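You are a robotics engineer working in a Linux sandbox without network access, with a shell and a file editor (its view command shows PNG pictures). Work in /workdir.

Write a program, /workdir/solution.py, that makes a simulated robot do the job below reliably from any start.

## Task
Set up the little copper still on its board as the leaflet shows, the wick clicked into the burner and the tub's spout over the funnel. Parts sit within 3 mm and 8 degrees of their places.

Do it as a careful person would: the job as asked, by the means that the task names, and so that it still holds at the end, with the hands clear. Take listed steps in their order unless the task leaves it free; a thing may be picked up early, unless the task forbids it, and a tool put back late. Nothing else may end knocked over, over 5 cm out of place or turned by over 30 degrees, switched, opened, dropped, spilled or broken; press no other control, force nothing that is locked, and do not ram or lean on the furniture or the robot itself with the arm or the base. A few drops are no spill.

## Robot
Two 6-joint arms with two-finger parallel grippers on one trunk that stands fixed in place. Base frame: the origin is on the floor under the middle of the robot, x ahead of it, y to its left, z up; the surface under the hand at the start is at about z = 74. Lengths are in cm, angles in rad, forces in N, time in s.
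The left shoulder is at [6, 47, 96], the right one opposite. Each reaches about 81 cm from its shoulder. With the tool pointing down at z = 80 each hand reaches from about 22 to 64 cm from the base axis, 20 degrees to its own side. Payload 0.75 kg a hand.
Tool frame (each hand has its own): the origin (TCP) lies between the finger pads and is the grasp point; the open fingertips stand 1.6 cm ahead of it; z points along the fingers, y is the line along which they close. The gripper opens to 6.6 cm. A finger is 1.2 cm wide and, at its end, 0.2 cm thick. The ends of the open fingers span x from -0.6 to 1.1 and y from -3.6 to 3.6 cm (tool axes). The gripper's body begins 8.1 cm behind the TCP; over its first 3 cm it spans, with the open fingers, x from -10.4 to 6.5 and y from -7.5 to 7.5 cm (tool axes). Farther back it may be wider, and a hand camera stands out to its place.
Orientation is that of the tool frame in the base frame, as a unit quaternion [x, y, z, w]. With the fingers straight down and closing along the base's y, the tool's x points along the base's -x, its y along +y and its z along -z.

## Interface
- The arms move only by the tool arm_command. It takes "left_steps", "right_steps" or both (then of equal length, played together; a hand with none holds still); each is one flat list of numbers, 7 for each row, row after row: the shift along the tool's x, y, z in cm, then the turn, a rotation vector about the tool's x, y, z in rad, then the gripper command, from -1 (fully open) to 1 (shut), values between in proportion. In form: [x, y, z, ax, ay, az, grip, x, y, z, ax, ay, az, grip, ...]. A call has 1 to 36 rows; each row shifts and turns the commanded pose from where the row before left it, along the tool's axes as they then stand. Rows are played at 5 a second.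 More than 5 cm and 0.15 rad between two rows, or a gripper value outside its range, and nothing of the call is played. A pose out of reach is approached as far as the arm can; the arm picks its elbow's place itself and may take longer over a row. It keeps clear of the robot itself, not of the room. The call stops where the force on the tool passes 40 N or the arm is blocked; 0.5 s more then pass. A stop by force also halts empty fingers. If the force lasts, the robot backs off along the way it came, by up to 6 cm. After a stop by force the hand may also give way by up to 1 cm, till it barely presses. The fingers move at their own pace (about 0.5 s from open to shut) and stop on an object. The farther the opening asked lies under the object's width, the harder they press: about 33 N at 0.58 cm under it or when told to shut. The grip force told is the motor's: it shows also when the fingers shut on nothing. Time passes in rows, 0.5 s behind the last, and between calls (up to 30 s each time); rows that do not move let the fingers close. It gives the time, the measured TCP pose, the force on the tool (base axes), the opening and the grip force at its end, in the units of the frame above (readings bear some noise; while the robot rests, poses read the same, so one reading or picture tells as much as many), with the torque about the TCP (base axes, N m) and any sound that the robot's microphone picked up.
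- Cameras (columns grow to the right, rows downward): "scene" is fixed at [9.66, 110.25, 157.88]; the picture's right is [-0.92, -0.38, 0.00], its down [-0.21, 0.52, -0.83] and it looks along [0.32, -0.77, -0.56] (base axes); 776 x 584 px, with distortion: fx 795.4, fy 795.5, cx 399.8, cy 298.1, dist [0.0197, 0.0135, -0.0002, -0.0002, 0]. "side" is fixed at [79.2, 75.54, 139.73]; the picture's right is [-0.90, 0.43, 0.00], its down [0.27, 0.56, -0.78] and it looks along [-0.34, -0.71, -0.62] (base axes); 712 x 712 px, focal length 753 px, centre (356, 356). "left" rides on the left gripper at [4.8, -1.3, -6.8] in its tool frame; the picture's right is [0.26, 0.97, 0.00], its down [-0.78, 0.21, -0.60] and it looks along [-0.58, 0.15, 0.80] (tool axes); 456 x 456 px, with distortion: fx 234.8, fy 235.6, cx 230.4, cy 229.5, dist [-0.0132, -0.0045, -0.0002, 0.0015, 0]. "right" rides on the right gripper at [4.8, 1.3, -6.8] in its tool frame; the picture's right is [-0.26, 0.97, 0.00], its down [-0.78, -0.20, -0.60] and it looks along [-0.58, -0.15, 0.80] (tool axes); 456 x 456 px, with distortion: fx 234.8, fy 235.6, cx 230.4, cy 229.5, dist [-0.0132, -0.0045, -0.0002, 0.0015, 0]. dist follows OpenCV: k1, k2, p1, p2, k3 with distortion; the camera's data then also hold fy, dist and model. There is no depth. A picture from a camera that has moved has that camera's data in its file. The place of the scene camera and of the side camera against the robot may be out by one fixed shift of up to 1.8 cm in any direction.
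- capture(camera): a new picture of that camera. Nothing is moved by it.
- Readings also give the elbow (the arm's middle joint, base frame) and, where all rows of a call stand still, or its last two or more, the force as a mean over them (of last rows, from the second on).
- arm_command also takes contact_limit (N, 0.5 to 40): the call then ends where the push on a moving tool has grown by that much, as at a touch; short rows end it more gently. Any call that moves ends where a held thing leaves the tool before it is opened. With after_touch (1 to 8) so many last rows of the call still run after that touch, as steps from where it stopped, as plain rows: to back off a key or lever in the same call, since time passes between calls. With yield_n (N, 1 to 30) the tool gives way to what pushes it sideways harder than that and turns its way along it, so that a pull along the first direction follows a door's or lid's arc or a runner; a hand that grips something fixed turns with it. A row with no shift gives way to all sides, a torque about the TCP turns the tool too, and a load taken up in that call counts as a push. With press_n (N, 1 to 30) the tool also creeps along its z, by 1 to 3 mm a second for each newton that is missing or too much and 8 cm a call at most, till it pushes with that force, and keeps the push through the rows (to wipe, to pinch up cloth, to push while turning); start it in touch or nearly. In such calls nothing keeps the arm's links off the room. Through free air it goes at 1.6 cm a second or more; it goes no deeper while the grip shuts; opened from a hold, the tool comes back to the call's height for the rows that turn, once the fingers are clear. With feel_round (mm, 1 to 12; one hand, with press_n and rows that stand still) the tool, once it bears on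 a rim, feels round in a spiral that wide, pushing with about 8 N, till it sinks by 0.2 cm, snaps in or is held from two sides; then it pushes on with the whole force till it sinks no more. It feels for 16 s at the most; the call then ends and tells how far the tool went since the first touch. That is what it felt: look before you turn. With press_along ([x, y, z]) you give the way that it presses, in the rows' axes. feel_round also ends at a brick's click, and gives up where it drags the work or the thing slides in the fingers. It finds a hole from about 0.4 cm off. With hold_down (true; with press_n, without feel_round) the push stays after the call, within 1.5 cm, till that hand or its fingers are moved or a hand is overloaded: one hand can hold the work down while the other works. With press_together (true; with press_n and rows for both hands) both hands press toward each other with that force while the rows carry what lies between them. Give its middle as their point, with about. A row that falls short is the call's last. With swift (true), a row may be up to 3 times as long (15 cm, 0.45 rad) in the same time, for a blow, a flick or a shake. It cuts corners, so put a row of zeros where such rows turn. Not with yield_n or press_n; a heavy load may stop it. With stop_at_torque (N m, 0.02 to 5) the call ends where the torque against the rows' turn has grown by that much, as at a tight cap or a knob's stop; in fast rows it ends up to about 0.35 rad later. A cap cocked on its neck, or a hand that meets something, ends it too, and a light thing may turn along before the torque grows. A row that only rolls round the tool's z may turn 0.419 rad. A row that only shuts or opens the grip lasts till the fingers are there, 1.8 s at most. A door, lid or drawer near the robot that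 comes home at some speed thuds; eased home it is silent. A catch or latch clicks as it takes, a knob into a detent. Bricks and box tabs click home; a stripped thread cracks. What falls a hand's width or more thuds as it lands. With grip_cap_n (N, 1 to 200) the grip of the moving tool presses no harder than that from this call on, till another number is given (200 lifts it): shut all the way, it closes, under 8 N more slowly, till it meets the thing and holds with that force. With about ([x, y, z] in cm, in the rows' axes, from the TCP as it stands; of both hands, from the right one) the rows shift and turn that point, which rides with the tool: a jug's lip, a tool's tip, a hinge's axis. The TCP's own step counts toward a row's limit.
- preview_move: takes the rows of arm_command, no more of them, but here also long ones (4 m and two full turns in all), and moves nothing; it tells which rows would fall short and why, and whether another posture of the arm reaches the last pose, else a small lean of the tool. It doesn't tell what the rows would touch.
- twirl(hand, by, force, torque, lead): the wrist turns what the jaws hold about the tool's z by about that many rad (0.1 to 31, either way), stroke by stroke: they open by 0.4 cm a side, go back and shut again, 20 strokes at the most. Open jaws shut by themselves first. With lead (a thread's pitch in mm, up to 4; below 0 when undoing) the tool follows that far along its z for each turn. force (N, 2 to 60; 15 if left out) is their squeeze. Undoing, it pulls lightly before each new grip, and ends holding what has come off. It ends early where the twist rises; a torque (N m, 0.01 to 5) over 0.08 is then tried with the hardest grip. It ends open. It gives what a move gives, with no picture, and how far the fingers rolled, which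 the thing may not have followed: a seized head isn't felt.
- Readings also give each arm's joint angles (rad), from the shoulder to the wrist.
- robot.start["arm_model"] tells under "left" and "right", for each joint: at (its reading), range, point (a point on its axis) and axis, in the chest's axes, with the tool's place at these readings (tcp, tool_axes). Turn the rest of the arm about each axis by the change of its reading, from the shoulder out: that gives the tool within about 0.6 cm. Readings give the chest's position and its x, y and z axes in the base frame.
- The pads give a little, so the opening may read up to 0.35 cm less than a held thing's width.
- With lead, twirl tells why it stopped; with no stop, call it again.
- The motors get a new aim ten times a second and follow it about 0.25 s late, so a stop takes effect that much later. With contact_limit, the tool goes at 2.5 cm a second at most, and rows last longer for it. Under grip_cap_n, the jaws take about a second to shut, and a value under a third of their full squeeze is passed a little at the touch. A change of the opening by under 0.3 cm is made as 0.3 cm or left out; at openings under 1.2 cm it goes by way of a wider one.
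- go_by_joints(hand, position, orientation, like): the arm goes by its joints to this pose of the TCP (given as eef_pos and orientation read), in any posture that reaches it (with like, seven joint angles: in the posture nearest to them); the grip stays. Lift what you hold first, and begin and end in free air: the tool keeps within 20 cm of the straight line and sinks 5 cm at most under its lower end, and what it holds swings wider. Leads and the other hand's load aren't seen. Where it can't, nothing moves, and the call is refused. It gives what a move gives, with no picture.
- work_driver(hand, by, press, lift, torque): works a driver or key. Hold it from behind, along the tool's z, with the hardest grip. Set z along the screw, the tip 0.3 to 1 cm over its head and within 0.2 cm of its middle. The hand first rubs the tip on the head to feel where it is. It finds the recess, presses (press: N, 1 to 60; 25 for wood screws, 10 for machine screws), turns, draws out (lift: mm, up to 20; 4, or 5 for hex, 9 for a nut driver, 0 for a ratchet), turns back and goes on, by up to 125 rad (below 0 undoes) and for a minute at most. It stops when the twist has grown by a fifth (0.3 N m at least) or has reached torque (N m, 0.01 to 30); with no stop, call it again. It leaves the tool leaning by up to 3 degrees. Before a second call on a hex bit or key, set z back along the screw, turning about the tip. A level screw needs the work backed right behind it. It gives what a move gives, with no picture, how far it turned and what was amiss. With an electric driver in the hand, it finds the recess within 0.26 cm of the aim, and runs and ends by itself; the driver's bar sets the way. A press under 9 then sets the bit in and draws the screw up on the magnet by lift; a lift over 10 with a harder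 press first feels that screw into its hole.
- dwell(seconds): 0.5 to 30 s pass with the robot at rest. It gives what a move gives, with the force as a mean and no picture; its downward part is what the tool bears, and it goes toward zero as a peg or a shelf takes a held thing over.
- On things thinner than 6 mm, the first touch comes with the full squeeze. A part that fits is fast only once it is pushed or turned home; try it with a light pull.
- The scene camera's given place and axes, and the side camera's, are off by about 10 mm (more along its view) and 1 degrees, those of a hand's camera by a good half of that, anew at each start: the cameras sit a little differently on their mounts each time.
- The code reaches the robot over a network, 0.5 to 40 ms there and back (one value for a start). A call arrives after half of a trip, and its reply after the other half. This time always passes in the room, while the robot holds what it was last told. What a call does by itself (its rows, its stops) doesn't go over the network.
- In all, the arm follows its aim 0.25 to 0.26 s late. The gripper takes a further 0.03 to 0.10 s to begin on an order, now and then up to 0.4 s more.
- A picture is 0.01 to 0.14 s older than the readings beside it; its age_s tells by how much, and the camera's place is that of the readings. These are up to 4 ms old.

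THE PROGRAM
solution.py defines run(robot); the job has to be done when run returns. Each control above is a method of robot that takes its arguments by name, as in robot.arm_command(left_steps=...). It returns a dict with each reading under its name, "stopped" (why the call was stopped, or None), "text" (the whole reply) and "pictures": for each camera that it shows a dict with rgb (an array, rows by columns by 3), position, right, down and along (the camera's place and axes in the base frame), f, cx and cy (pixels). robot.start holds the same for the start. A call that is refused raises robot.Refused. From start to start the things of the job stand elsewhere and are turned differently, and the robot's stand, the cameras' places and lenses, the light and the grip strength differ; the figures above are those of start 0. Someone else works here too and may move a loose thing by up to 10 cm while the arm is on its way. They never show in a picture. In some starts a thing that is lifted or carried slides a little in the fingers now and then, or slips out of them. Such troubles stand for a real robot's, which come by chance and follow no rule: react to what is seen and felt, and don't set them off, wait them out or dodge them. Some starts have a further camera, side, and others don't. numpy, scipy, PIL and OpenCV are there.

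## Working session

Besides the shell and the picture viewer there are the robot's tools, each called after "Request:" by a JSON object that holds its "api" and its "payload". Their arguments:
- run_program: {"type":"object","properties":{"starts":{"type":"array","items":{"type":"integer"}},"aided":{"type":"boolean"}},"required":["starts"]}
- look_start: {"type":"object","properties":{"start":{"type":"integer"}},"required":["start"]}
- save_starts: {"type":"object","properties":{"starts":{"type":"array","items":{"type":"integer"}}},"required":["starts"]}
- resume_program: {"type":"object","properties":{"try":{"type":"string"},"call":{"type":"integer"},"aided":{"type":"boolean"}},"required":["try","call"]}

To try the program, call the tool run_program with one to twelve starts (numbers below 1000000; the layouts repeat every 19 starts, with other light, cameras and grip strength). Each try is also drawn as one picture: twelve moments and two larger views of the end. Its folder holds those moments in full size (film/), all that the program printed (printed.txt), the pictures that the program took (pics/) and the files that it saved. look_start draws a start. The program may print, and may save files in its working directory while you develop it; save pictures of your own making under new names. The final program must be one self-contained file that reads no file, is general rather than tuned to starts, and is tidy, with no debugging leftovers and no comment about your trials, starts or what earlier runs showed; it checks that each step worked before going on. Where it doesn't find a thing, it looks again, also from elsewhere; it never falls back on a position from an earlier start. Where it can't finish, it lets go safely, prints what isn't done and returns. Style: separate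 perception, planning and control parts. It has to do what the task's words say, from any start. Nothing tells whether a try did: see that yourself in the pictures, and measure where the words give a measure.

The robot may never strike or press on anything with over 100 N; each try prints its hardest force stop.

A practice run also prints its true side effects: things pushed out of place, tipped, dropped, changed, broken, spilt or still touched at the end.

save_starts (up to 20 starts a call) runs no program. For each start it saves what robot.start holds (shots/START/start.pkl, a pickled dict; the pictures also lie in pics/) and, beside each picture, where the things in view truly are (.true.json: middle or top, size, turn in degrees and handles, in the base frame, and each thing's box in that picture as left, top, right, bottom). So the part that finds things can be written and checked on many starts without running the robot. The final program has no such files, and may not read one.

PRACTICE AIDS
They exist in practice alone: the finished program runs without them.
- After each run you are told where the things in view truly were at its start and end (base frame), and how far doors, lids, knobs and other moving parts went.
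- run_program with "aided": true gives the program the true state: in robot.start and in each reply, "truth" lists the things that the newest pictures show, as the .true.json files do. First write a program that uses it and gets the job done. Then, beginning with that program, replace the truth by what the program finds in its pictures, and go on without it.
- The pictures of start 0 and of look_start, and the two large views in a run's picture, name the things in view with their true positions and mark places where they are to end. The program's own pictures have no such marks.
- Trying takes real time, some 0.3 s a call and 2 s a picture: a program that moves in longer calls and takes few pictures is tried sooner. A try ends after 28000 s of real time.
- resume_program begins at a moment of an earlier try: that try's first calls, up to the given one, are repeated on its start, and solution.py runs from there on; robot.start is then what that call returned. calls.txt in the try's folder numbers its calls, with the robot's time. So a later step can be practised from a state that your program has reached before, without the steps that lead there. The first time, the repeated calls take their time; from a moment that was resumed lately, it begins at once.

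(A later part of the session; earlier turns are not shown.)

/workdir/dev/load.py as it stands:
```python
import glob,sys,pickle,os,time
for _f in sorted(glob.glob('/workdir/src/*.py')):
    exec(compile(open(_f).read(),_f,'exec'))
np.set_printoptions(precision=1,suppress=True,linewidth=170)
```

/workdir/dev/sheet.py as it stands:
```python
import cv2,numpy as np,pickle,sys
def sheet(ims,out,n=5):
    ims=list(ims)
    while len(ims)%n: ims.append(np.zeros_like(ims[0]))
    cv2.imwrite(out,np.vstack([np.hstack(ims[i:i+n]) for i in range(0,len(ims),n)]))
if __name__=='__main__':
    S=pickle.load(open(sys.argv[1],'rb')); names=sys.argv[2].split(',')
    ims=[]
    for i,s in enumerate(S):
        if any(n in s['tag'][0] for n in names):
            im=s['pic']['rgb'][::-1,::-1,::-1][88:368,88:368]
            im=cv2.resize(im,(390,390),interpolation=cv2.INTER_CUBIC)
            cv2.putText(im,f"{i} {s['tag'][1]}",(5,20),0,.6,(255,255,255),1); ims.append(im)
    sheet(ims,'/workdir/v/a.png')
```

```bash
cd /workdir; cat src/k_rig.py src/l_skills.py src/m_job.py; cat dev/harness.py dev/see.py dev/ed.py; ls dev
```

```text
# =====================================================================================
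# Control: both arms with their cameras, moving about and looking
# =====================================================================================

# For the left hand: x, y, bearing and pitch of the tool, and the opening.
SURVEY = [(37, 14, -0.1, -0.17, 3.5), (49, 14, -0.2, 0.28, OPEN), (50, 42, 0, 0.26, 1.0), (37, 42, 0, -0.17, OPEN)]
PARKED = (30, 40, 0, 0.1)
ALIKE = ("thermometer", "sieve", "funnel")


class Rig:
    def __init__(self, robot):
        self.robot, self.belief, self.mounts = robot, Belief(), {}
        self.arms = {side: Arm(robot, side) for side in SIDES}
        self.doubted = set()
        for side, arm in self.arms.items():
            self.mounts[side] = inverse(arm.linkage.tool(arm.joints)) @ Picture(side, robot.start["pictures"][side]).told
            self.belief.add_arm(side, arm.joints, self.mounts[side])
            with self.moving(side):
                arm.restate_aim()

    @contextmanager
    def moving(self, side):
        """Lends out an arm, and tells the belief afterwards where it has got to."""
        try:
            yield self.arms[side]
        finally:
            self.belief.move_arm(side, self.arms[side].joints, self.arms[side].width)

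    def held(self, side):
        return next((name for name in self.belief.things() if self.belief.parent[name] == side), None)

    def picture(self, side):
        """The camera's told pose gives the joints more finely than their own readings do."""
        picture = Picture(side, self.robot.capture(camera=side)["pictures"][side])
        with self.moving(side) as arm:
            arm.joints = arm.linkage.solve(picture.told @ inverse(self.mounts[side]))
        picture.arms = {name: (arm.joints, arm.width) for name, arm in self.arms.items()}
        return picture

    def look(self, sides, watched):
        """Updates the belief from these cameras; returns each thing's best score."""
        scores = {}
        for picture in [self.picture(side) for side in sides]:
            for name, score in track(self.belief, picture, watched).items():
                scores[name] = max(score, scores.get(name, 0))
        self.doubted = {name for name in self.doubted | set(scores)
                        if scores.get(name, 0) < (SURE if name in self.doubted else 0.5)}
        return scores

    def posture(self, side, x, y, bearing, pitch, height=103.0):
        """The joints for a pose given for the left hand, or for its mirror image."""
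        mirror = -self.arms[side].linkage.sign
        return self.arms[side].linkage.solve(pose((x, mirror * y, height), tool_axes(mirror * bearing, pitch)))

    def glide(self, side, tool, pace=0.5):
        """Moves the tool along a straight line, as far as the arm reaches."""
        linkage, start = self.belief.linkage(side), self.belief.pose(side)
        step = difference(tool, start)
        path = linkage.solve(nudged(start, np.linspace(0, step, int(np.linalg.norm(step) / 2.5) + 2)[1:]))
        path = list(takewhile(lambda joints: linkage.room(joints) > -0.05, path))
        if path:
            with self.moving(side) as arm:
                arm.follow(path, pace)

    def rise(self, side, least=0.0):
        """Lifts a hand, and what it holds, straight up out of the loose things."""
        height = max(least, CRUISE - Space(self.belief, side).lowest(self.belief.joints[side][None], OPEN)[0])
        if height > 0.8:
            self.glide(side, shifted(self.belief.pose(side), height * UP))

    def travel(self, side, postures, opening=None):
        """Goes to the first of these postures; the other arm makes way if it is near any of them."""
        other = other_side(side)
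        self.rise(side)
        if Space(self.belief, side).crowded(postures, self.belief.joints[other]):
            self.park(other)
        try:
            self._route(side, postures[0], opening)
        except NoWay:
            self.park(other)
            self._route(side, postures[0], opening)

    def _route(self, side, goal, opening):
        space = Space(self.belief, side, [self.belief.joints[other_side(side)]])
        with self.moving(side) as arm:
            path = space.route(arm.joints, goal, max(arm.width, opening or 0))
            if opening is not None:
                arm.grip = grip_for(opening)
            arm.follow(path, 0.7)

    def park(self, side):
        self.rise(side)
        self._route(side, self.posture(side, *PARKED), None)

    def take_view(self, side, target, subjects, **wishes):
        """Brings a free hand's camera to a view of a point; tells whether there is one."""
        busy = wishes.pop("busy", [self.belief.joints[other_side(side)]])
        joints = None if self.held(side) else plan_view(self.belief, side, target, subjects, busy, **wishes)
        if joints is None:
            return False
        try:
            self.rise(side)
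            self._route(side, joints, OPEN)
        except NoWay:
            return False
        return True

    def survey(self):
        """Pictures of the whole table from above, by the free hands."""
        pictures = []
        for side in (side for side in SIDES if not self.held(side)):
            if not self.held(other_side(side)):
                self.park(other_side(side))
            space = Space(self.belief, side, [self.belief.joints[other_side(side)]])
            for *place, opening in SURVEY:
                postures = np.array([self.posture(side, *place, height) for height in (101, 106, 111)])
                free = postures[(space.clearance(postures, OPEN) > 1.5) & (space.linkage.room(postures) > 0)]
                if len(free):
                    self.travel(side, free[:1], opening)
                    pictures.append(self.picture(side))
                    self._calibrate(pictures[-1])
        return pictures

    def _calibrate(self, picture):
        """The fingers in a picture show how the camera sits on its mount."""
        fit = Fit(self.belief, picture, [(picture.side, sign) for sign in FINGERS])
        if len(fit.scores) == 2 and min(fit.scores.values()) > 0.85:
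            fit.commit()

    def close_ups(self, name, distance):
        """Pictures from two sides of the place where a thing is believed to be."""
        target, pictures, across = self.belief.pose(name)[:3, 3], [], None
        sides = sorted(SIDES, key=lambda side: np.linalg.norm(Linkage.nominal(side).base[:3, 3] - target))
        for side in (sides[0], sides[0], sides[1], sides[1]):
            if len(pictures) < 2 and not self.held(side):
                if not self.held(other_side(side)):
                    self.park(other_side(side))
                if self.take_view(side, target, [name], across=across, distance=distance):
                    pictures.append(self.picture(side))
                    across = target - pictures[-1].told[:3, 3]
        return pictures

    def search(self, pictures, names, tipped=False):
        """Looks for things in earlier pictures; returns those that were not found."""
        found = find_things(self.belief, pictures, names, tipped)
        for side, arm in self.arms.items():
            self.belief.move_arm(side, arm.joints, arm.width)
        self.doubted -= set(found)
        return [name for name in names if name not in found]

    def find_again(self, name):
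        """Looks for a thing where it was last seen, then around there, then all over the table."""
        pictures = []
        for distance in (16, 28, None):
            if distance is None or name in self.belief.shape:
                pictures += self.close_ups(name, distance) if distance else self.survey()
                if pictures and not self.search(pictures, [name], tipped=True):
                    return
        raise Trouble(f"the {name} is not to be found")

# =====================================================================================
# Control: taking a part, setting it down and pressing the wick home
# =====================================================================================


class Handler:
    SETTLED = (0.07, 0.07, 0.02, 0.004, 0.004, 0.03)
    RETRIES = [(0, 0, 0), (0, 0, 0), (0.1, 0, 0), (-0.1, 0, 0), (0, 0.1, 0), (0, -0.1, 0)]

    def __init__(self, rig):
        self.rig, self.belief = rig, rig.belief

    def inch(self, side, step):
        with self.rig.moving(side) as arm:
            arm.inch(step)

    def set_opening(self, side, opening, force=200.0):
        with self.rig.moving(side) as arm:
            arm.set_opening(opening, force)
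        self.belief.loosen((side, "slack"), Belief.SLACK)

    def confirm(self, sides, name):
        if self.rig.look(sides, [name]).get(name, 0) < SURE:
            self.rig.doubted.add(name)
            raise Trouble(f"the {name} is not where it was believed to be")

    def pick(self, name, column):
        rig, belief, side, hold = self.rig, self.belief, column.side, HOLDS[name]
        planned = belief.pose(name)
        rig.travel(side, column.postures(belief), approach_opening(name))
        self.confirm([side], name)
        if np.linalg.norm(belief.pose(name)[:3, 3] - planned[:3, 3]) > 1.5:
            raise Trouble(f"the {name} has moved")

        def grip():
            return belief.pose(name) @ inverse(planned) @ column.tool

        rig.glide(side, shifted(grip(), HOVER * UP))
        self.confirm([side], name)
        for height in (0.7, 0.0, 0.0, 0.0):
            step = difference(shifted(grip(), height * UP), belief.pose(side))
            if np.linalg.norm(step[:3]) > 0.09:
                self.inch(side, step * np.repeat([1, height > 0], 3))
                rig.look([side], [name])
        self.set_opening(side, 0, hold.force)
        if not -0.45 < rig.arms[side].width - hold.width < 0.3:
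            self.set_opening(side, approach_opening(name))
            rig.doubted.add(name)
            raise Trouble(f"the fingers did not close on the {name} as they should")
        belief.hand_over(name, side)
        jolt(belief, name, 0.1)
        self.inch(side, np.r_[HOVER * UP, 0, 0, 0])
        self.check_hold(name, [side], 0.1)
        rig.rise(side, column.rise - HOVER)

    def check_hold(self, name, sides, size):
        """Measures how a part lies in the hand, where it may have slid by about size."""
        belief, side, hold = self.belief, self.belief.parent[name], HOLDS[name]
        jolt(belief, name, size)
        seen = self.rig.look(sides, [name]).get(name, 0) >= SURE
        tips = apply(inverse(belief.value[name]), (0.19, 0, 1.6))
        between = min(solid.distance(apply(inverse(solid.place), tips[None]))[0] for solid in SHAPES[name]) < 0.25
        if not (seen and between and self.rig.arms[side].width > hold.width - 0.6):
            raise Trouble(f"the {name} has slipped")

    def free_hand(self, side):
        """After a trouble: sets down what the hand still holds, and lifts the hand clear."""
        rig, belief, name = self.rig, self.belief, self.rig.held(side)
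        if name:
            try:
                self.check_hold(name, [side], 0.25)
            except Trouble:
                belief.add_thing(name, pose((*belief.pose(name)[:2, 3], TABLE)), np.ones(6))
                rig.doubted.add(name)
                self.set_opening(side, release_opening(name))
            else:
                rig.rise(side, HOVER)
                self.place(name, plan_refuge(belief, name))
        rig.rise(side)

    def place(self, name, seat):
        rig, belief, side = self.rig, self.belief, self.belief.parent[name]
        column = plan_drop(belief, name, seat)
        postures, sides = column.postures(belief), [side]
        rig.travel(side, postures)
        mouth = seat_pose(belief, seat)[:3, 3] + seat.depth * UP
        if seat.base and rig.take_view(other_side(side), mouth, [name, seat.base], busy=postures,
                                       across=column.tool[:3, 2] - column.tool[:3, 0]):
            sides.insert(0, other_side(side))
        if seat.base:
            self.confirm(sides, belief.root(seat.base))
        self.check_hold(name, sides, 0.1)
        for bias in self.RETRIES:
            if self.insert(name, seat, sides, np.array(bias)):
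                return self.release(name, seat, sides, column.rise)
        raise Trouble(f"the {name} does not go into its place")

    def steer(self, name, seat, sides, height, bias, turn=False):
        """One step toward a height over the seat, then a look; returns the shift that is still lacking."""
        belief, side = self.belief, self.belief.parent[name]
        step = seat_error(belief, name, seat) + np.r_[bias + height * UP, 0, 0, 0]
        step[3:] *= turn and np.linalg.norm(step[3:]) > (0.008 if name == "pipe" else 0.015)
        tool = nudged(belief.pose(name), step) @ inverse(belief.value[name])
        if np.linalg.norm(step[:3]) > 3 or step[2] > 0.6:
            self.rig.glide(side, tool)
        else:
            self.inch(side, difference(tool, belief.pose(side)))
        touching = height < seat.depth + 0.1
        jolt(belief, name, 0.06 if touching else 0.02)
        if touching:
            belief.loosen((side, "slack"), 0.5 * Belief.SLACK)
            for support in belief.chain(seat.base):
                jolt(belief, support, 0.02)
        self.rig.look(sides, [name])
        return seat_error(belief, name, seat)[:3] + bias + height * UP

    def insert(self, name, seat, sides, bias):
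        """Lines a part up over its seat and lowers it; tells whether it went in."""
        self.steer(name, seat, sides, seat.depth + HOVER, bias, turn=True)
        self.steer(name, seat, sides, seat.depth + 1.3, bias, turn=True)
        for gap in (0.6, 0.45, 0.35, 0.25, 0.2, 0.2):
            lacking = self.steer(name, seat, sides, seat.depth + gap, bias)
            if gap < 0.5 and np.linalg.norm(lacking[:2]) < (0.05 if seat.base else 0.3):
                break
        end = seat.early or -0.15
        for height in [*np.arange(seat.depth - 0.5, end + 0.4, -1.2), end]:
            for _ in range(2):
                lacking = self.steer(name, seat, sides, height, bias)
                if -lacking[2] < 0.15 + max(-height, 0):
                    break
            else:
                return False
        return True

    def release(self, name, seat, sides, rise):
        belief, side = self.belief, self.belief.parent[name]
        belief.hand_over(name, seat.base)
        self.set_opening(side, release_opening(name))
        jolt(belief, name, 0.1)
        self.rig.look(sides, [name])
        self.inch(side, np.r_[HOVER * UP, 0, 0, 0])
        jolt(belief, name, 0.05)
        self.confirm(sides, name)
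        self.rig.rise(side, rise - HOVER)
        self.settle(name, seat)

    def settle(self, name, seat):
        """Checks that a part sits on its seat, and tells the belief that it rests there."""
        error = seat_error(self.belief, name, seat)
        if seat.base and (np.linalg.norm(error[:2]) > 0.3 or not -0.25 - seat.early < error[2] < 0.25
                          or np.linalg.norm(error[3:]) > 6 * DEG):
            self.belief.hand_over(name, None)
            raise Trouble(f"the {name} does not sit in its place")
        if seat.base:
            place = nudged(self.belief.pose(name), error * (0, 0, not seat.early, 1, 1, 0))
            self.belief.add_thing(name, place, self.SETTLED, seat.base)

# =====================================================================================
# The job
# =====================================================================================

SEARCH_ORDER = [(name,) for name in ("board", "holder", "leaflet", "boiler", "tub", "trivet", "pillar", "coil", "helmet",
                                     "burner", "flask")] + [ALIKE, ("wick",)]


class Job:
    PATIENCE = 14

    def __init__(self, robot):
        self.rig = Rig(robot)
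        self.belief, self.handler = self.rig.belief, Handler(self.rig)
        self.todo = list(SEATS)

    def take_stock(self):
        self.belief.add_thing("holder", pose(), np.zeros(6))
        self.belief.add_thing("pipe", IN_HOLDER["pipe"], (0.08, 0.08, 0.05, 0.015, 0.01, 0.01), "holder")
        pictures = self.rig.survey()
        for names in SEARCH_ORDER:
            self.rig.doubted.update(self.rig.search(pictures, names))
        self.rig.doubted.add("wick")

    def step(self):
        rig, belief, name = self.rig, self.belief, self.todo[0]
        for side in SIDES:
            if rig.held(side):
                self.handler.free_hand(side)
        lost = [other for other in ("board", "holder", *self.todo) if other in rig.doubted
                and (other != "wick" or other == name) and belief.parent.get(other) is None]
        if lost:
            return rig.find_again(lost[0])
        move = plan_clearing(belief, self.todo[1:]) or plan_move(belief, name)
        self.handler.pick(move.name, move.column)
        self.handler.place(move.name, move.seat)
        if move.seat is SEATS[name]:
            self.todo.remove(name)

    def run(self):
        self.take_stock()
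        troubles = 0
        while self.todo and troubles < self.PATIENCE:
            try:
                self.step()
            except Trouble as trouble:
                troubles += 1
                print("Trying again:", trouble)
        for side in SIDES:
            self.rig.park(side)
import os
os.environ['OMP_NUM_THREADS']='1'; os.environ['OPENBLAS_NUM_THREADS']='1'
exec(open('/workdir/dev/util.py').read())
import traceback,functools
cv2.setNumThreads(1)
np.set_printoptions(precision=2,suppress=True,linewidth=200)
LOGF=None; G=dict(n=0,t=0.,truth={},t0=time.time(),depth=0,pic=0)
def log(*a):
    global LOGF
    if LOGF is None: LOGF=open('log.txt','w'); os.makedirs('looks',exist_ok=True)
    print('%6.1f c%d'%(G['t'],G['n']),' '*G['depth'],*a,file=LOGF,flush=True)
class Spy:
    def __init__(s,r): s.r=r; s.start=r.start; s.Refused=r.Refused
    def __getattr__(s,k):
        f=getattr(s.r,k)
        def g(**kw):
            out=f(**kw); G['n']+=1; G['t']=out.get('time_s',G['t'])
            if k=='capture' and out.get('truth'): G['truth']=truth_poses(out['truth'])
            if out.get('stopped') or 'sound' in out.get('text','').lower() or 'heard' in out.get('text','').lower(): log('REPLY',k,out.get('stopped'),[l for l in out['text'].split('\n') if 'sound' in l.lower() or 'heard' in l.lower()])
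            G['last']=out if k!='capture' else G.get('last')
            return out
        return g
def short(a):
    if isinstance(a,Column): return 'col(%s %s lean%d b%d rise%.1f)'%(a.side,a.tool[:3,3],angle_between(-a.tool[:3,2],UP)/DEG,heading(-a.tool[:3,0])/DEG,a.rise)
    if isinstance(a,Seat): return 'seat(%s %s)'%(a.base,a.place[:3,3] if a.base is None else '')
    if isinstance(a,np.ndarray): return str(a) if a.size<=6 else '..'
    if isinstance(a,list) and a and not isinstance(a[0],str): return '..'
    if isinstance(a,float): return '%.2f'%a
    return str(a)[:60]
def trace(cls,*names):
    for n in names:
        def mk(f,n):
            def g(s,*a,**k):
                log(n,*map(short,a)); G['depth']+=1
                try: return f(s,*a,**k)
                except Trouble as e: log('TROUBLE in',n,e); raise
                finally: G['depth']-=1
            return g
        if hasattr(cls,n): setattr(cls,n,mk(getattr(cls,n),n))
trace(Handler,'pick','place','insert','release','click','press','free_hand'); trace(Rig,'park','survey','find_again','take_view'); trace(Job,'recover','inspect')
_track=track
def track(B,pic,watched):
    G['pic']+=1; i=G['pic']; B0=B.branch(); t=time.process_time(); sc=_track(B,pic,watched); t=time.process_time()-t
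    pickle.dump(({k:v for k,v in B0.__dict__.items() if k!='shape'}|dict(shape=list(B0.shape)),pic.side,pic.arms,watched,dict(rgb=cv2.imencode('.png',pic.rgb)[1],f=pic.focal[0],fy=pic.focal[1],cx=pic.centre[0],cy=pic.centre[1],dist=pic.dist,position=pic.told[:3,3],right=pic.told[:3,0],down=pic.told[:3,1],along=pic.told[:3,2]),B.value,B.parent,G['truth']),open('looks/%03d.pkl'%i,'wb')) if not G.get('light') else None
    w=watched[0] if watched else None; extra=''
    if w in SEATS and B.parent.get(w) in SIDES:
        extra='inhand %s'%difference(B.value[w],B0.value[w])[:3]
    elif w in B.value: extra='moved %s'%difference(B.pose(w),B0.pose(w))[:3]
    log('L%d %s %s=%d'%(i,pic.side[0],w,100*sc.get(w,-.01)),extra,'|',' '.join('%s%d'%(n[:3],100*v) for n,v in sc.items() if n!=w),'w%.2f'%pic.arms[pic.side][1])
    return sc
_steer=Handler.steer
def steer(s,name,seat,sides,height,bias,**k):
    out=_steer(s,name,seat,sides,height,bias,**k); side=s.belief.parent[name]; T=G['truth']; tr=''
    if name in T and seat.base in T and name not in('pipe','wick'): tr='true %s'%(apply(T[seat.base],seat.place[:3,3])-T[name][:3,3]+height*UP)
    log('steer h%.2f lack %s tilt %s doubt %.2f'%(height,out,seat_error(s.belief,name,seat)[3:]/DEG,s.belief.doubt(name,seat.base)),tr,'F',np.array(s.rig.arms[side].reply[side+'_contact_force']))
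    return out
Handler.steer=steer
_open=Handler.set_opening
def so(s,side,o,*a):
    _open(s,side,o,*a); log('opening %.2f -> %.2f'%(o,s.rig.arms[side].width))
Handler.set_opening=so
_settle=Handler.settle
def se(s,name,seat): log('settle',name,seat_error(s.belief,name,seat)*[1,1,1,57,57,57]); return _settle(s,name,seat)
Handler.settle=se
_ft=find_things
def find_things(B,pics,names,tipped=False):
    t=time.process_time(); m=_ft(B,pics,names,tipped)
    log('found',names,len(pics),{n:(round(float(v),2),B.pose(n)[:3,3].round(1).tolist(),int(angle_between(B.pose(n)[:3,2],UP)/DEG),int(heading(B.pose(n)[:3,0 if upright(B.pose(n)) else 2])/DEG)) for n,v in m.items()},'%.1fs'%(time.process_time()-t)); return m
JL=[]
_pic=Rig.picture
def pic_(s,side):
    p=_pic(s,side); a=s.arms[side]; JL.append((side,'pic',G['t'],a.aim_joints,a.joints.copy(),s.held(side))); return p
Rig.picture=pic_
for _n in ('inch','follow'):
    def mk(f,n):
        def g(s,*a,**k):
            want=s.linkage.solve(nudged(s.linkage.tool(s.joints),a[0])) if n=='inch' else a[0][-1]
            try: f(s,*a,**k)
            finally: JL.append((s.side,n,G['t'],s.aim_joints,s.joints.copy(),want))
        return g
    setattr(Arm,_n,mk(getattr(Arm,_n),_n))
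def guarded(f):
    def run(robot):
        try: f(Spy(robot))
        except Exception: log(traceback.format_exc()); print(traceback.format_exc()[-300:])
        pickle.dump(JL,open('joints.pkl','wb')); log('END real %.0f cpu %.0f'%(time.time()-G['t0'],time.process_time()))
    return run
# python dev/see.py RUN i j k ... [half=..]: overlays of looks (belief after the look)
exec(open('/workdir/dev/util.py').read())
class U(pickle.Unpickler):
    def find_class(s,m,n): return globals()[n] if n in globals() and not m.startswith(('numpy','scipy')) else super().find_class(m,n)
def load_look(run,i):
    B0,side,arms,w,d,val,par,T=U(open(f'/workdir/runs/{run}/looks/{i:03d}.pkl','rb')).load()
    D=B0; B0=Belief(); B0.__dict__=D; B0.shape={n:SHAPES[n] if n in SHAPES else FINGERS[n[1]] for n in D['shape']}
    d['rgb']=cv2.imdecode(d['rgb'],1); p=Picture(side,d); p.arms=arms; B=B0.branch(); B.value,B.parent=val,par
    return B0,B,p,w,T
if __name__=='__main__':
    o=dict(half=100,n=3,raw=0); o.update({a.split('=')[0]:int(a.split('=')[1]) for a in sys.argv[2:] if '=' in a}); ims=[]
    for i in [int(a) for a in sys.argv[2:] if '=' not in a]:
        B0,B,p,w,T=load_look(sys.argv[1],i)
        c=None if o['half']>=228 else p.project(B.pose((p.side,'camera')),apply(B.pose(w[0]),(0,0,1)))
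        z=1290/o['n']/2/o['half']
        im=draw(p,None,c,o['half'],z,1.3) if o['raw'] else overlay(B,p,centre=c,half=o['half'],zoom=z,gain=1.3,r=10)
        cv2.putText(im,f'{i} {p.side}',(5,18),0,.55,(255,255,255),1); ims.append(im)
    sheet(ims,'/workdir/v/a.png',o['n'])
def sub(p,*pairs):
    p='/workdir/'+p; s=open(p).read()
    for a,b in zip(pairs[::2],pairs[1::2]):
        assert a in s,(p,a)
        s=s.replace(a,b)
    open(p,'w').write(s)
def between(p,a,b,new):
    p='/workdir/'+p; s=open(p).read(); i=s.index(a); j=s.index(b,i) if b else len(s)
    open(p,'w').write(s[:i]+new+s[j:])
__pycache__
all.sh
ba1.pkl
ba1.py
ba2.pkl
ba2.py
base0.py
both.sh
col.pkl
ed.py
fing.pkl
fing1.py
fing2.pkl
fing2.py
handbox.txt
handview.py
harness.py
ident.py
kin.py
lab.pkl
lib.py
load.py
models0.py
montage.py
noise.py
partlib.py
parts.txt
parts_fit.txt
plot.py
see.py
sheet.py
show2.py
t1.py
t2.py
t3.py
t4.py
t5.py
t6.py
t7.py
t8.py
util.py
```

```bash
cd /workdir; cat dev/util.py; cat dev/ba2.py; cat /tmp/j.py; ls runs; ls v | head -50; ls start0 start0/pics; cat dev/all.sh
```

```text
exec(open('/workdir/dev/load.py').read())
sys.path.insert(0,'/workdir/dev')
from sheet import sheet
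SHORT={'plug':'wick'}
def truth_poses(T):
    out={}
    for t in T:
        n=t['name'].split()[-1]; n=SHORT.get(n,n)
        if n not in SHAPES: continue
        c=np.array(t['centre']); R=rot_z(t['yaw']*DEG); p=np.r_[c[:2],t['foot_top_z'][0]]
        if n=='tub': p=p-2.1*R[:,0]
        if n=='leaflet': p=p-9.65*R[:,1]; p[2]=74
        if n=='wick' and t['tilt']: R=R@rot_y(-t['tilt']*DEG); p=c-1.3*R[:,2]
        out[n]=pose(p,R)
    return out
def draw(pic,o,centre=None,half=228,zoom=1.4,gain=1.,r=12):
    im=cv2.convertScaleAbs(pic.rgb[...,::-1].copy(),alpha=gain)
    if centre is None: centre=pic.size/2
    M=np.array([[-zoom,0,zoom*(half+centre[0])],[0,-zoom,zoom*(half+centre[1])]],float)
    im=cv2.warpAffine(im,M,(int(2*half*zoom),)*2,flags=cv2.INTER_CUBIC)
    if o is not None:
      for p,c in zip(o.pixels,o.contour):
        q=M[:,:2]@p+M[:,2]
        if (q>-5).all() and (q<2*half*zoom+5).all(): cv2.circle(im,tuple((q*16).astype(int).tolist()),r,(255,255,0) if c else (255,0,255),-1,cv2.LINE_AA,4)
    return im
def overlay(B,pic,names=None,**k):
    bodies={n:b for n,b in B.bodies().items() if n!=(pic.side,'palm')}
    return draw(pic,Outline(pic,B.pose((pic.side,'camera')),bodies,names or list(B.shape)),**k)
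def jr(r,h): return np.array(r[h+'_joint angles'])[[0,1,3,4,5,6]]
def load_survey(path):
    D=pickle.load(open(path,'rb')); st=D['start']; B=Belief(); M={}
    for h in SIDES:
        M[h]=inverse(Linkage.nominal(h).tool(jr(st,h)))@Picture(h,st['pictures'][h]).told; B.add_arm(h,jr(st,h),M[h]); B.move_arm(h,jr(st,h),6.6)
    for s in D['shots']:
        h=s['side']; s['P']=Picture(h,s['pic']); s['joints'][h]=Linkage.nominal(h).solve(s['P'].told@inverse(M[h]))
    def at(s):
        for h in SIDES: B.move_arm(h,s['joints'][h],s['width'][h])
    for s in D['shots'][1:]+D['shots'][:1]:
        at(s); h=s['side']; f=Fit(B,s['P'],[(h,1),(h,-1)])
        if min(f.scores.values())>.85: f.commit()
    T={}
    for s in [st]+D['shots']: T.update(truth_poses(s['truth']))
    return D,B,at,T
def prep(k):
    D,B,at,T=load_survey(f'/workdir/runs/016_start{k}/survey.pkl'); pics=[]
    for s in D['shots']: s['P'].arms={h:(s['joints'][h],s['width'][h]) for h in SIDES}; pics.append(s['P'])
    return B,pics,T
from partlib import *
F,V,NOM=pickle.load(open('fing2.pkl','rb')); MT={'left':V[20],'right':V[21]}
S=pickle.load(open('/workdir/runs/005_start10/shots.pkl','rb')); FG=[finger(1),finger(-1)]
first=not os.path.exists('ba2.pkl')
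B1=pickle.load(open('ba1.pkl','rb')); use=[i for i,b in enumerate(B1) if b['score']>.5 and i>=4]
T0=B1[-1]['T']; T=dict(T0); views={i:B1[i]['view'] for i in use}
if not first: T,views,_=pickle.load(open('ba2.pkl','rb'))
pics={i:Picture(S[i]['cam'],S[i]['pic']) for i in use}; par=Par(); names=list(T); nP=len(par.x)
for bl in eval(sys.argv[1]):
    SH=par.shapes(); N=nP+6*len(names)+6*len(use); H=np.zeros((N,N)); b=np.zeros(N)
    PERT={}
    for k,(n,_) in enumerate(par.keys):
        x=par.x.copy(); x[k]+=.002; new=par.build(n,x)
        for j,(a,c) in enumerate(zip(SH[n],new)):
            if differs(a,c): PERT.setdefault((n,j),[]).append((k,c))
    stat={n:[] for n in names}
    for u,i in enumerate(use):
        view=views[i]; hand=view@inverse(MT[S[i]['cam']]); B={n:(SH[n],T[n]) for n in T}
        B['fa']=(FG[0],hand@pose((0,3.295,0))); B['fb']=(FG[1],hand@pose((0,-3.295,0)))
        wanted=[n for n in T if np.linalg.norm(T[n][:3,3]-view[:3,3])<45]
        o=Outline(pics[i],view,B,wanted,step=3); wh,wo=o.candidates(round(2.5*bl+1)); m,w=soft_match(wh,wo,np.zeros(len(wh)),bl)
        J=np.zeros((len(m),N)); c=nP+6*len(names)+6*u; J[:,c:c+6]=-o.by_twist@adjoint(view[:3,3])
        dist=np.linalg.norm(o.points-view[:3,3],axis=1)
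        for bi,n in enumerate(wanted):
            on=o.body==bi; c=nP+6*names.index(n); J[on,c:c+6]=o.by_twist[on]@adjoint(T[n][:3,3]); stat[n]+=list(zip(m[on&(dist<22)],w[on&(dist<22)]))
            for j in np.unique(o.solid[on]):
                k2=on&(o.solid==j); P=apply(inverse(T[n]),o.points[k2])
                for k,new in PERT.get((n,j),[]): J[k2,k]=((remap(SH[n][j],new,P)-P)@T[n][:3,:3].T/.002*o.by_twist[k2,:3]).sum(1)
        w=w*.3*np.where(dist>25,.4,1); nz=np.flatnonzero(np.abs(J).sum(0)); J=J[:,nz]
        H[np.ix_(nz,nz)]+=J.T@(J*w[:,None]); b[nz]+=J.T@(w*m)
    def prior(ix,sig,e): ix=list(ix); H[ix,ix]+=1/np.array(sig)**2; b[ix]-=e/np.array(sig)**2
    prior(range(nP),[.1]*nP,par.x-par.x0)
    for k,n in enumerate(names):
        sig=[.03,.03,.001,1e-4,1e-4,.006]
        if n=='wick': sig=[.05,.05,.01,.02,.02,.02]
        if n in('pipe','thermometer'): sig=[.03,.03,.03,1e-3,1e-3,.006]
        prior(range(nP+6*k,nP+6*k+6),sig,difference(T[n],T0[n]))
    for u,i in enumerate(use): c=nP+6*len(names)+6*u; prior(range(c,c+6),[1]*3+[.05]*3,np.zeros(6))
    d=np.linalg.solve(H,b); par.x+=d[:nP]
    for k,n in enumerate(names): T[n]=nudged(T[n],d[nP+6*k:nP+6*k+6])
    for u,i in enumerate(use): c=nP+6*len(names)+6*u; views[i]=nudged(views[i],d[c:c+6])
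for n in names:
    r=np.array(stat[n]); print('#',n,r[:,1].mean().round(2),np.sqrt((r[:,0]**2*r[:,1]).sum()/r[:,1].sum()).round(2),difference(T[n],T0[n])*[1,1,1,57,57,57])
open('parts_fit.txt','w').write(''.join(n+'='+par.text(n,fmt='%.2f')+'\n' for n in par.src))
pickle.dump((T,views,par.shapes()),open('ba2.pkl','wb'))
import pickle,sys,numpy as np
np.set_printoptions(precision=1,suppress=True,linewidth=200,formatter={'float':lambda x:'%6.1f'%x})
J=[r for r in pickle.load(open(f'runs/{sys.argv[1]}/joints.pkl','rb')) if r[0]=='left']
prev=None;last=None
for r in J:
    if r[1]=='pic':
        if last is not None and prev is not None and float(sys.argv[2])<r[2]<float(sys.argv[3]):
            print('%5.1f'%r[2],last[1][:4],'want',1e3*(last[5]-prev[4]),'err',1e3*(r[4]-last[5]),'off',1e3*(r[4]-r[3]),r[5] or '')
        prev=r; last=None
    else: last=r
002_start0
003_start0
004_start12
005_start10
006_start0
007_start0
008_start0
009_start0
010_start0
011_start0
012_start0
013_start0
014_start0
015_start0
016_start19
016_start20
016_start21
016_start22
016_start23
016_start24
016_start25
016_start26
016_start27
016_start28
017_start7
018_start7
019_start13
019_start14
019_start8
019_start9
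020_start14
020_start7
020_start8
020_start9
a.png
b.png
m0.png
m1.png
m2.png
start0:
pics

start0/pics:
000_left.json
000_left.png
000_right.json
000_right.png
000_scene.json
000_scene.png
000_side.json
000_side.png
export OMP_NUM_THREADS=1; (python $1 q 0 1 2 3 4 5 6 7 8 9 > /tmp/a.txt 2>&1 &  python $1 q 10 11 12 13 14 15 16 17 18 > /tmp/b.txt 2>&1; wait); cat /tmp/a.txt /tmp/b.txt
```

View /workdir/start0/pics/000_scene.png

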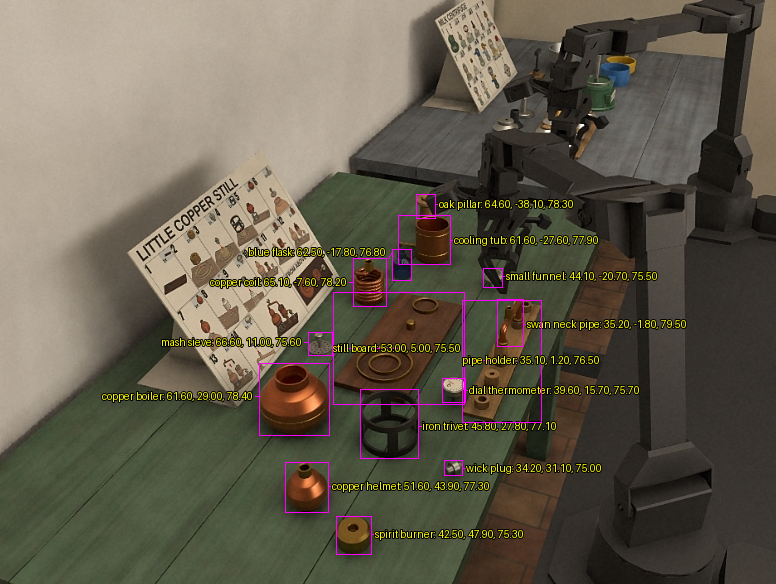

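```bash
cd /workdir; python /tmp/j.py 020_start7 0 400 | head -70; cat solution.py; cat dev/load.py; sed -n 1,60p dev/ident.py
```

```text
  8.3 foll want [ -67.0   57.3  -84.3 -238.1 -358.3 -158.4] err [   0.5   -2.5    5.1    3.6   -1.9   -1.3] off [   3.0    3.4   16.8    4.5   -0.1    0.6] 
 10.8 foll want [-576.3 -362.7  534.9   98.0 -186.1 -378.9] err [   4.3   -0.7   -0.1   -3.0    3.0    6.1] off [   6.6   36.2   -0.6   -5.2    4.7    7.8] 
 12.4 foll want [  12.2 -145.1  169.4   63.2  399.4   -2.3] err [   2.5   -3.1   -1.0    0.1   -2.9   -2.4] off [   0.4   32.1   -4.2   -2.4   -4.2    0.3] 
 56.1 foll want [  74.2  111.0  419.0 -444.0 -664.7 1658.0] err [   7.6    8.2    3.4    2.5    6.5    9.2] off [  10.3    2.8   -2.4    4.3    9.0    5.9] 
 57.7 foll want [  -7.0  211.2   54.0 -153.2 -247.4  196.8] err [   4.4    5.2   -2.9    7.2    5.5    3.3] off [   7.7    4.5   -6.0    9.6    9.1    0.7] 
 59.6 inch want [  -3.4   51.2    6.3  -54.3  -54.9   54.1] err [  -2.9   -1.6    3.3   -0.4   -7.0   -4.3] off [   4.8    2.7   -2.8   11.2    2.1   -5.7] 
 61.0 inch want [  -0.6   21.0   -1.5  -17.5  -16.0   20.3] err [   0.5    1.6   -2.5   -9.9    0.8   13.7] off [   5.2    4.6    8.6    1.4    2.6    7.8] 
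 62.2 inch want [   2.3   -0.7    5.1   -3.5   -2.9    6.6] err [   2.1  -10.5    0.2    3.9    1.1   -8.9] off [   2.0   32.3   -5.2    5.4    3.5   -1.0] 
 63.4 inch want [  -3.1    6.8    6.1  -13.0  -11.1   12.2] err [  -1.7   10.9   -0.2    2.3    0.4   -4.2] off [   5.8    5.1   -5.4    8.0    4.0   -5.4] 
 67.1 inch want [  -4.2  -81.3    1.9   64.8   63.9  -83.5] err [   2.9   -8.3   -5.0   -0.7   -5.4    8.6] off [   4.3   30.6   11.1    0.2   -4.5    6.2] burner
 78.5 foll want [ 503.4  404.4 -1072.1  568.6  279.8 -1876.8] err [  -0.7   -3.9    3.5    2.9    1.2   -7.0] off [  -2.7    8.5   14.7    2.4    0.5   -6.5] burner
 81.2 foll want [  -0.6   76.8   79.1   -4.6 -178.0   11.0] err [   0.6   -1.6    2.7   -1.3    4.2   -0.6] off [   1.4    7.3    2.0    2.2    8.1   -3.6] burner
 83.1 inch want [  -0.3   26.1   -6.5   -0.4  -19.6    0.4] err [  -0.5    2.3   -6.1    0.2    4.3   -1.2] off [   0.8   10.0    8.9    2.5   13.0   -5.0] burner
 84.8 inch want [   0.4   10.3    8.3   -0.8  -18.6    1.3] err [  -0.2   -1.4    8.4   -1.6  -12.7    0.5] off [   0.7    8.7    3.0    1.0    0.4   -4.6] burner
 86.1 inch want [   0.3    1.0   -0.0   -0.2   -0.9    0.5] err [  -0.3   -0.5    1.0    0.2    0.4   -0.5] off [   0.4    8.1    4.0    1.1    1.0   -5.0] burner
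 87.9 inch want [   0.3   23.4   -1.0   -1.0  -22.4    1.4] err [  -1.2   -6.4   -1.6    1.1    2.3   -1.7] off [  -0.7    2.6   14.8    2.3    3.9   -6.7] burner
 89.6 inch want [   0.3    4.0    7.3   -0.6  -11.3    1.0] err [  -1.3   -4.2   -2.2    3.9    1.6   -0.3] off [  -1.9   -1.3   -1.7    6.2    5.5   -6.9] burner
 91.2 foll want [   0.7  -56.2    0.2    3.5   56.0   -4.1] err [  -0.5    7.9   -4.1    2.4    6.3   -6.5] off [  -1.8   54.1    6.4    1.5    7.7   -5.6] burner
 92.9 inch want [  -0.1   16.6   -2.9   -0.2  -13.7    0.2] err [   0.4   -9.9    1.8    0.4   -7.6    0.0] off [  -1.3    6.8    9.2    1.8    0.7   -5.5] burner
 95.0 inch want [  -0.7   14.0   22.0   -0.4  -36.0    0.1] err [   0.7    2.3    4.2   -2.3    7.0    8.2] off [   3.5    9.1   -0.8   -0.3    7.8    2.6] burner
 96.4 inch want [  -0.6    7.9  -21.8    0.7   13.9   -1.3] err [  -1.7   -0.8    2.3    0.7   -7.2   -3.2] off [   1.9    8.0   15.8    0.3    0.6   -0.5] burner
 97.8 inch want [   2.0   -1.1    7.4   -1.3   -6.3    3.0] err [   2.6    2.8   -3.6   -3.2    6.9    5.4] off [  -0.8   48.9   -2.1   -2.8    7.6    5.1] burner
 99.3 inch want [  -2.3    2.1   -3.8    1.4    1.6   -3.2] err [  -3.1   -2.1    3.0    2.1   -4.7   -5.8] off [   1.5    8.5   15.4   -0.8    2.8   -0.6] burner
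100.6 inch want [   2.9    1.1    1.4   -1.8   -2.5    4.1] err [   1.3    1.8    0.4    0.2    3.2    0.3] off [  -2.5   10.4    1.6   -0.6    6.0   -0.1] burner
101.9 inch want [  -1.7    1.5   -8.9    1.2    7.4   -2.7] err [  -1.8    0.4   -6.6    0.7   -0.2   -3.6] off [   1.1   10.6    9.3    0.0    5.6   -3.8] burner
103.7 inch want [   1.8   14.0   16.3   -1.9  -30.3    3.6] err [   0.7   -9.0    0.9    2.2    3.7    0.0] off [  -3.4    2.1   -4.6    2.2    9.7   -3.6] burner
105.4 inch want [  -1.6    7.2    4.3    0.7  -11.5   -1.9] err [  -1.5   -5.6   -0.1    4.1   -1.0   -3.7] off [   0.5   -3.3   -5.0    6.2    8.7   -7.2] burner
107.3 foll want [  -1.0  -54.0   -3.9    4.1   57.8   -5.9] err [  -0.4   -4.9    1.7    0.7   -0.2   -1.7] off [   1.4   47.8   12.1    0.3    2.4   -2.2] burner
109.4 inch want [   0.7   22.5    7.6   -0.8  -30.1    1.4] err [   1.2   -2.9    5.9    0.8    2.1   -0.2] off [  -2.1    7.2    3.2    1.1    5.0   -2.4] burner
111.2 inch want [  -1.6   18.8   -9.7    0.9   -9.0   -2.2] err [  -2.0    1.9   -5.0    2.2    3.7   -5.0] off [   1.2    9.3   11.6    3.3    9.1   -7.3] burner
112.6 inch want [   1.6    0.6    5.3   -1.0   -5.9    2.4] err [   3.1    0.6   12.1   -4.1  -14.5    6.9] off [  -1.1    9.8    9.6   -0.7   -5.3   -0.5] burner
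114.0 inch want [  -2.8   -1.7   -6.5    1.8    8.2   -4.1] err [  -3.2    1.4   -6.8    3.0    2.7    0.5] off [   1.3   48.6   17.7    2.0   -3.0    0.3] burner
115.5 inch want [   2.7    0.2    9.3   -1.8   -9.5    4.0] err [   1.5   -0.6   -5.4    0.8    9.8   -7.9] off [  -2.7   48.5   -2.4    3.0    7.0   -7.8] burner
117.0 inch want [  -1.7    4.1   -0.3    1.0   -3.9   -2.4] err [  -0.4   -4.5   13.5   -2.5   -8.3    6.0] off [   2.3    6.4   10.5    0.4   -1.2   -1.8] burner
118.4 inch want [   1.0    5.1  -15.2   -0.5   10.2    1.2] err [   0.8    4.2  -12.6    4.3    4.3   -2.4] off [  -2.2   10.3   12.1    4.7    3.2   -4.0] burner
120.2 inch want [  -1.7   12.2   18.6    0.8  -30.8   -2.2] err [   1.5   -8.9    4.4   -3.9   -2.7    0.4] off [   4.6    1.7    2.1    1.0    0.6   -3.8] burner
121.5 inch want [  -1.1    6.3    2.4    0.6   -8.7   -1.4] err [   1.1   -6.3   -1.1   -0.7    5.9    1.6] off [   5.8   -4.5    0.7    0.2    6.7   -2.2] burner
123.2 foll want [   1.3  -58.6    5.2    2.3   53.4   -2.0] err [   2.0   -3.2   10.2    0.9   -5.9   -2.2] off [  -1.0   48.2    5.4    0.7   -2.6   -3.0] burner
125.0 inch want [  -1.0   30.2  -23.3   -5.5    7.6    1.8] err [  -2.2   -2.4   -4.3    2.1    4.8    1.4] off [   2.1    8.6   12.4    2.8    2.6   -1.5] burner
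126.9 inch want [   2.2   13.8   10.7   -1.7  -24.5    3.6] err [   3.8   -2.4    9.4   -9.4   -2.9   10.4] off [   0.6    6.3    7.6   -6.5   -0.3    8.7] burner
128.4 inch want [  -1.9    7.5  -13.8    1.3    6.2   -2.9] err [  -2.0    0.6   -3.8    1.4   -1.9   -4.9] off [   3.9    6.9   17.7   -5.0   -2.0    3.6] burner
129.8 inch want [   2.0   -2.2   12.0   -1.5   -9.7    3.1] err [  -0.4    1.8   -2.2    6.9    8.5   -4.4] off [  -2.0   47.2    1.0    2.0    6.6   -0.9] burner
131.1 inch want [  -1.6    4.1   -8.3    1.0    4.2   -2.3] err [  -1.8   -2.8    1.7    2.0   -8.3   -4.4] off [   1.6    6.3   16.6    3.8   -1.6   -5.1] burner
132.4 inch want [   1.7   -1.2    9.6   -1.2   -8.4    2.6] err [   2.6    2.2   -2.5   -2.4    5.9    4.5] off [  -1.3   46.8   -0.4    1.6    4.5   -0.8] burner
133.7 inch want [  -2.4    0.8   -4.7    1.5    3.9   -3.5] err [  -2.2   -1.1    4.3    1.9   -5.1   -4.7] off [   1.9    7.3   18.3    3.4   -0.6   -5.4] burner
135.3 inch want [   2.4   18.2   -0.3   -1.7  -17.9    3.7] err [   0.3   -7.4   -3.4   -0.7    5.8    2.7] off [  -3.3    0.5   13.7    3.0    5.7   -3.0] burner
137.0 inch want [  -0.5    4.9    9.4    0.1  -14.2   -0.4] err [  -0.9   -1.5   -9.9   -3.9    7.6    1.8] off [   1.3   -0.9  -10.3   -0.9   13.4   -1.3] burner
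138.8 foll want [  -1.2  -58.1    4.5    4.1   53.5   -6.0] err [   0.6    4.1    7.7   -0.6    3.1    1.0] off [   3.0   54.1    7.8   -0.7    5.5    0.3] burner
140.5 inch want [  -0.3   22.4  -18.4    0.1   -4.0   -0.4] err [  -3.2   -8.2   -3.4    7.2   -1.0   -7.6] off [  -0.1    8.5   14.2    6.4    5.0   -7.2] burner
142.7 inch want [   2.1   14.2   22.4   -1.6  -36.6    3.3] err [   5.0   -2.4    5.6  -10.1    0.1   11.3] off [  -0.3    6.2    5.4   -3.3    5.2    3.6] burner
144.2 inch want [  -3.3    6.5   -8.3    2.1    1.7   -4.7] err [  -2.3    3.6   -8.6    2.0   -1.3   -4.9] off [   2.9    9.5   11.3   -1.5    3.7   -1.0] burner
145.5 inch want [   2.1   -4.8   16.3   -1.6  -11.5    3.3] err [   1.9    1.8    3.7   -3.0    0.8    4.5] off [  -0.7   49.9    0.3   -4.4    4.7    3.3] burner
147.0 inch want [  -1.9    3.3  -11.6    1.4    8.3   -2.9] err [  -2.6   -3.0    0.2    5.2   -6.3   -6.2] off [   2.2    8.5   14.9    0.7   -1.7   -2.9] burner
148.4 inch want [   2.1   -0.5   11.2   -1.5  -10.7    3.2] err [   2.8   -0.2    1.6   -3.1    4.2    5.5] off [  -0.6   46.8    1.8   -2.1    2.8    2.3] burner
149.8 inch want [  -2.9    2.9   -8.9    2.0    5.9   -4.4] err [  -3.4   -2.1    2.7    2.5   -7.7   -6.1] off [   1.4    6.2   19.3    0.2   -5.1   -3.8] burner
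151.5 inch want [   3.7   16.8    6.9   -2.9  -23.6    5.9] err [   0.1   -8.1   -0.2    3.8    5.2   -2.6] off [  -4.0   -1.4    4.5    4.1    0.3   -6.5] burner
153.2 inch want [  -1.6    6.5    3.6    0.9  -10.1   -2.2] err [   1.0   -4.4   -4.3   -0.7    4.5    5.1] off [   2.3   -5.9    0.1    3.5    4.8   -1.4] burner
155.1 foll want [   4.3  -45.7  -24.0   -8.1   83.9    5.3] err [   0.2   -7.9   13.4   -3.3  -14.3    3.9] off [  -2.1   46.0   25.8    0.5  -11.0   -0.6] burner
157.2 inch want [  -1.1   31.6  -16.4    7.7    1.5   -5.3] err [  -3.2    1.3  -13.1    0.5   15.4   -5.2] off [   0.2   10.2   11.3    1.2    4.9   -5.9] burner
159.1 inch want [   3.7   12.2   11.9   -2.6  -24.1    5.6] err [   2.2   -2.3    4.1    2.1    3.3    1.2] off [  -3.2    8.2    1.0    3.5    8.4   -5.0] burner
160.6 inch want [  -3.1    7.8  -10.7    1.8    2.8   -4.3] err [  -0.4   -1.0    1.8   -2.5   -3.5    8.7] off [   1.8    7.1   16.8    0.8    5.0    3.8] burner
162.0 inch want [   1.1    1.6    2.1   -0.7   -3.7    1.6] err [   2.2   -0.5    8.4    1.4  -10.5   -6.7] off [  -1.5    7.0   10.6    2.4   -5.2   -3.2] burner
163.4 inch want [  -3.2    1.0   -5.8    2.0    4.8   -4.5] err [  -1.8   -0.1   -6.9   -2.4    0.9    6.1] off [   2.2    6.7   17.7   -0.1   -4.2    3.0] burner
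164.8 inch want [   2.4   -2.0   14.3   -1.7  -12.2    3.7] err [   1.5    1.1    0.5    3.0    6.4   -7.7] off [  -1.8   46.2    3.9    3.1    2.1   -4.9] burner
166.4 inch want [  -2.1    1.0   -7.4    1.3    6.4   -3.0] err [  -0.8    0.8   -3.2   -3.5   -5.4    5.2] off [   2.8    8.9   14.8   -0.6   -3.3    0.6] burner
168.2 inch want [   1.8   14.8   11.8   -1.7  -26.6    3.2] err [  -2.3   -8.2    2.1    2.0    2.6   -3.3] off [  -4.9    0.9    2.4    1.4   -0.4   -2.8] burner
169.6 inch want [   1.7    7.8    0.1   -1.2   -7.8    2.6] err [  -1.3   -6.1   -0.6    0.3    2.5   -0.8] off [  -6.1   -5.1    1.7    1.7    2.1   -3.5] burner
179.1 foll want [-708.3 -679.1  837.1 -459.9  231.1 1604.4] err [   3.9   -9.1    2.9    5.8    0.7    0.5] off [   7.1   29.7   -0.4    8.6    6.1   -3.2] burner
180.9 foll want [  30.5  229.8   58.5 -266.8 -202.6  337.0] err [   2.6    6.2   -0.2   12.7   -0.5   -3.7] off [  -0.1    1.0   -1.9   16.5    4.5   -8.6] burner
182.5 inch want [  -6.3   32.0   -6.2  -25.3  -21.4   24.9] err [   0.6    1.5   -1.3  -10.7   -3.5    8.7] off [   5.7    2.9   10.6    6.1    0.6   -0.4] burner
exec(open('/workdir/dev/harness.py').read())
@guarded
def run(robot):
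    job=Job(robot); job.todo.remove('wick'); job.PATIENCE=4
    job.run()
import glob,sys,pickle,os,time
for _f in sorted(glob.glob('/workdir/src/*.py')):
    exec(compile(open(_f).read(),_f,'exec'))
np.set_printoptions(precision=1,suppress=True,linewidth=170)
from lib import *
import kin
from scipy.optimize import least_squares
S=pickle.load(open('/workdir/runs/005_start10/shots.pkl','rb'))
T,views,SH=pickle.load(open('ba2.pkl','rb'))
F,V,NOM=pickle.load(open('fing2.pkl','rb'))
def chain(h,q):
    s=kin.SG[h]; B=rot_z(s*q[0]); sh=kin.sh(h)
    e=sh+B@rot_y(q[1]+kin.A1)[:,2]*kin.L1; Fm=B@rot_y(q[1]+q[2]); w=e+Fm[:,2]*30
    G=Fm@rot_z(s*q[3]); H=G@rot_y(q[4]); R=H@rot_z(s*q[5])
    axes=np.array([s*UP,B[:,1],B[:,1],s*Fm[:,2],G[:,1],s*H[:,2]]); pts=np.array([sh,sh,e,w,w,w])
    return pose(w+kin.L3*R[:,2],R),axes,pts
for h in ('left','right'):
    idx=[i for i in views if S[i]['cam']==h]
    told=[Picture(h,S[i]['pic']).told for i in idx]
    Q=np.array([kin.joints(S[i]['r'],h) for i in idx])
    M=inverse(chain(h,Q[0])[0])@told[0]
    E=np.array([difference(views[i],t) for i,t in zip(idx,told)])
    print(h,len(idx),'raw mean',E.mean(0)*[1,1,1,57,57,57],'std',E.std(0)*[1,1,1,57,57,57])
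    Q=np.array([kin.ik(h,(t@inverse(M))[:3,3],(t@inverse(M))[:3,:3],q) for t,q in zip(told,Q)])
    def grav(q):
        P,ax,pt=chain(h,q); e,w=pt[2],pt[3]
        ms=[(.8,(pt[0]+e)/2,2),(.5,(e+w)/2,3),(.3,w,4),(.7,apply(P,[0,0,-11]),6)]
        return np.array([sum(m*9.81*ax[j]@np.cross(c-pt[j],-UP)/100 for m,c,k in ms if j<k) for j in range(6)])
    G=np.array([grav(q) for q in Q]); QC=np.array([S[i]['qc'] for i in idx])
    print('grav',G.mean(0),G.std(0))
    def run(name,use):
        def pred(x):
            out=[]
            for q,g,qc in zip(Q,G,QC):
                dq=x[:6]*('off' in use)+x[6:12]*g*('comp' in use)+x[12:18]*np.tanh(g/.05)*('back' in use)+x[30:36]*q*('scale' in use)+x[36:42]*np.tanh((qc-q)/.004)*('dir' in use)
                P=chain(h,q+dq)[0]; Mm=nudged(M,x[18:24]); P=P@Mm
                if 'base' in use: P=nudged(pose(kin.sh(h)),x[24:30])@pose(-kin.sh(h))@P
                out.append(P)
            return out
        sig=np.r_[[.03]*6,[.03]*6,[.02]*6,[.6]*3,[.012]*3,[.5]*3,[.01]*3,[.02]*6,[.01]*6]
        def res(x):
            e=np.array([difference(views[i],p) for i,p in zip(idx,pred(x))])
            return np.r_[(e/[.08,.08,.08,.004,.004,.004]).ravel(),x/sig]
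        r=least_squares(res,np.zeros(42),loss='soft_l1',x_scale=sig); x=r.x
        e=np.array([difference(views[i],p) for i,p in zip(idx,pred(x))])
        print(name,'cost %.0f'%r.cost,'mad',np.median(np.abs(e),0)*1.48*[10,10,10,1000,1000,1000])
        for k,n in ((0,'off'),(6,'comp'),(12,'back'),(30,'scale'),(36,'dir')):
            if n in use: print('    ',n,x[k:k+6]*1000)
        print('     mount',x[18:24]*[1,1,1,57,57,57], 'base',x[24:30]*[1,1,1,57,57,57] if 'base' in use else '')
    for use in (['off'],['off','comp'],['off','back'],['off','comp','back'],['off','comp','back','base'],['off','comp','back','base','scale','dir']): run('+'.join(use),use)
```

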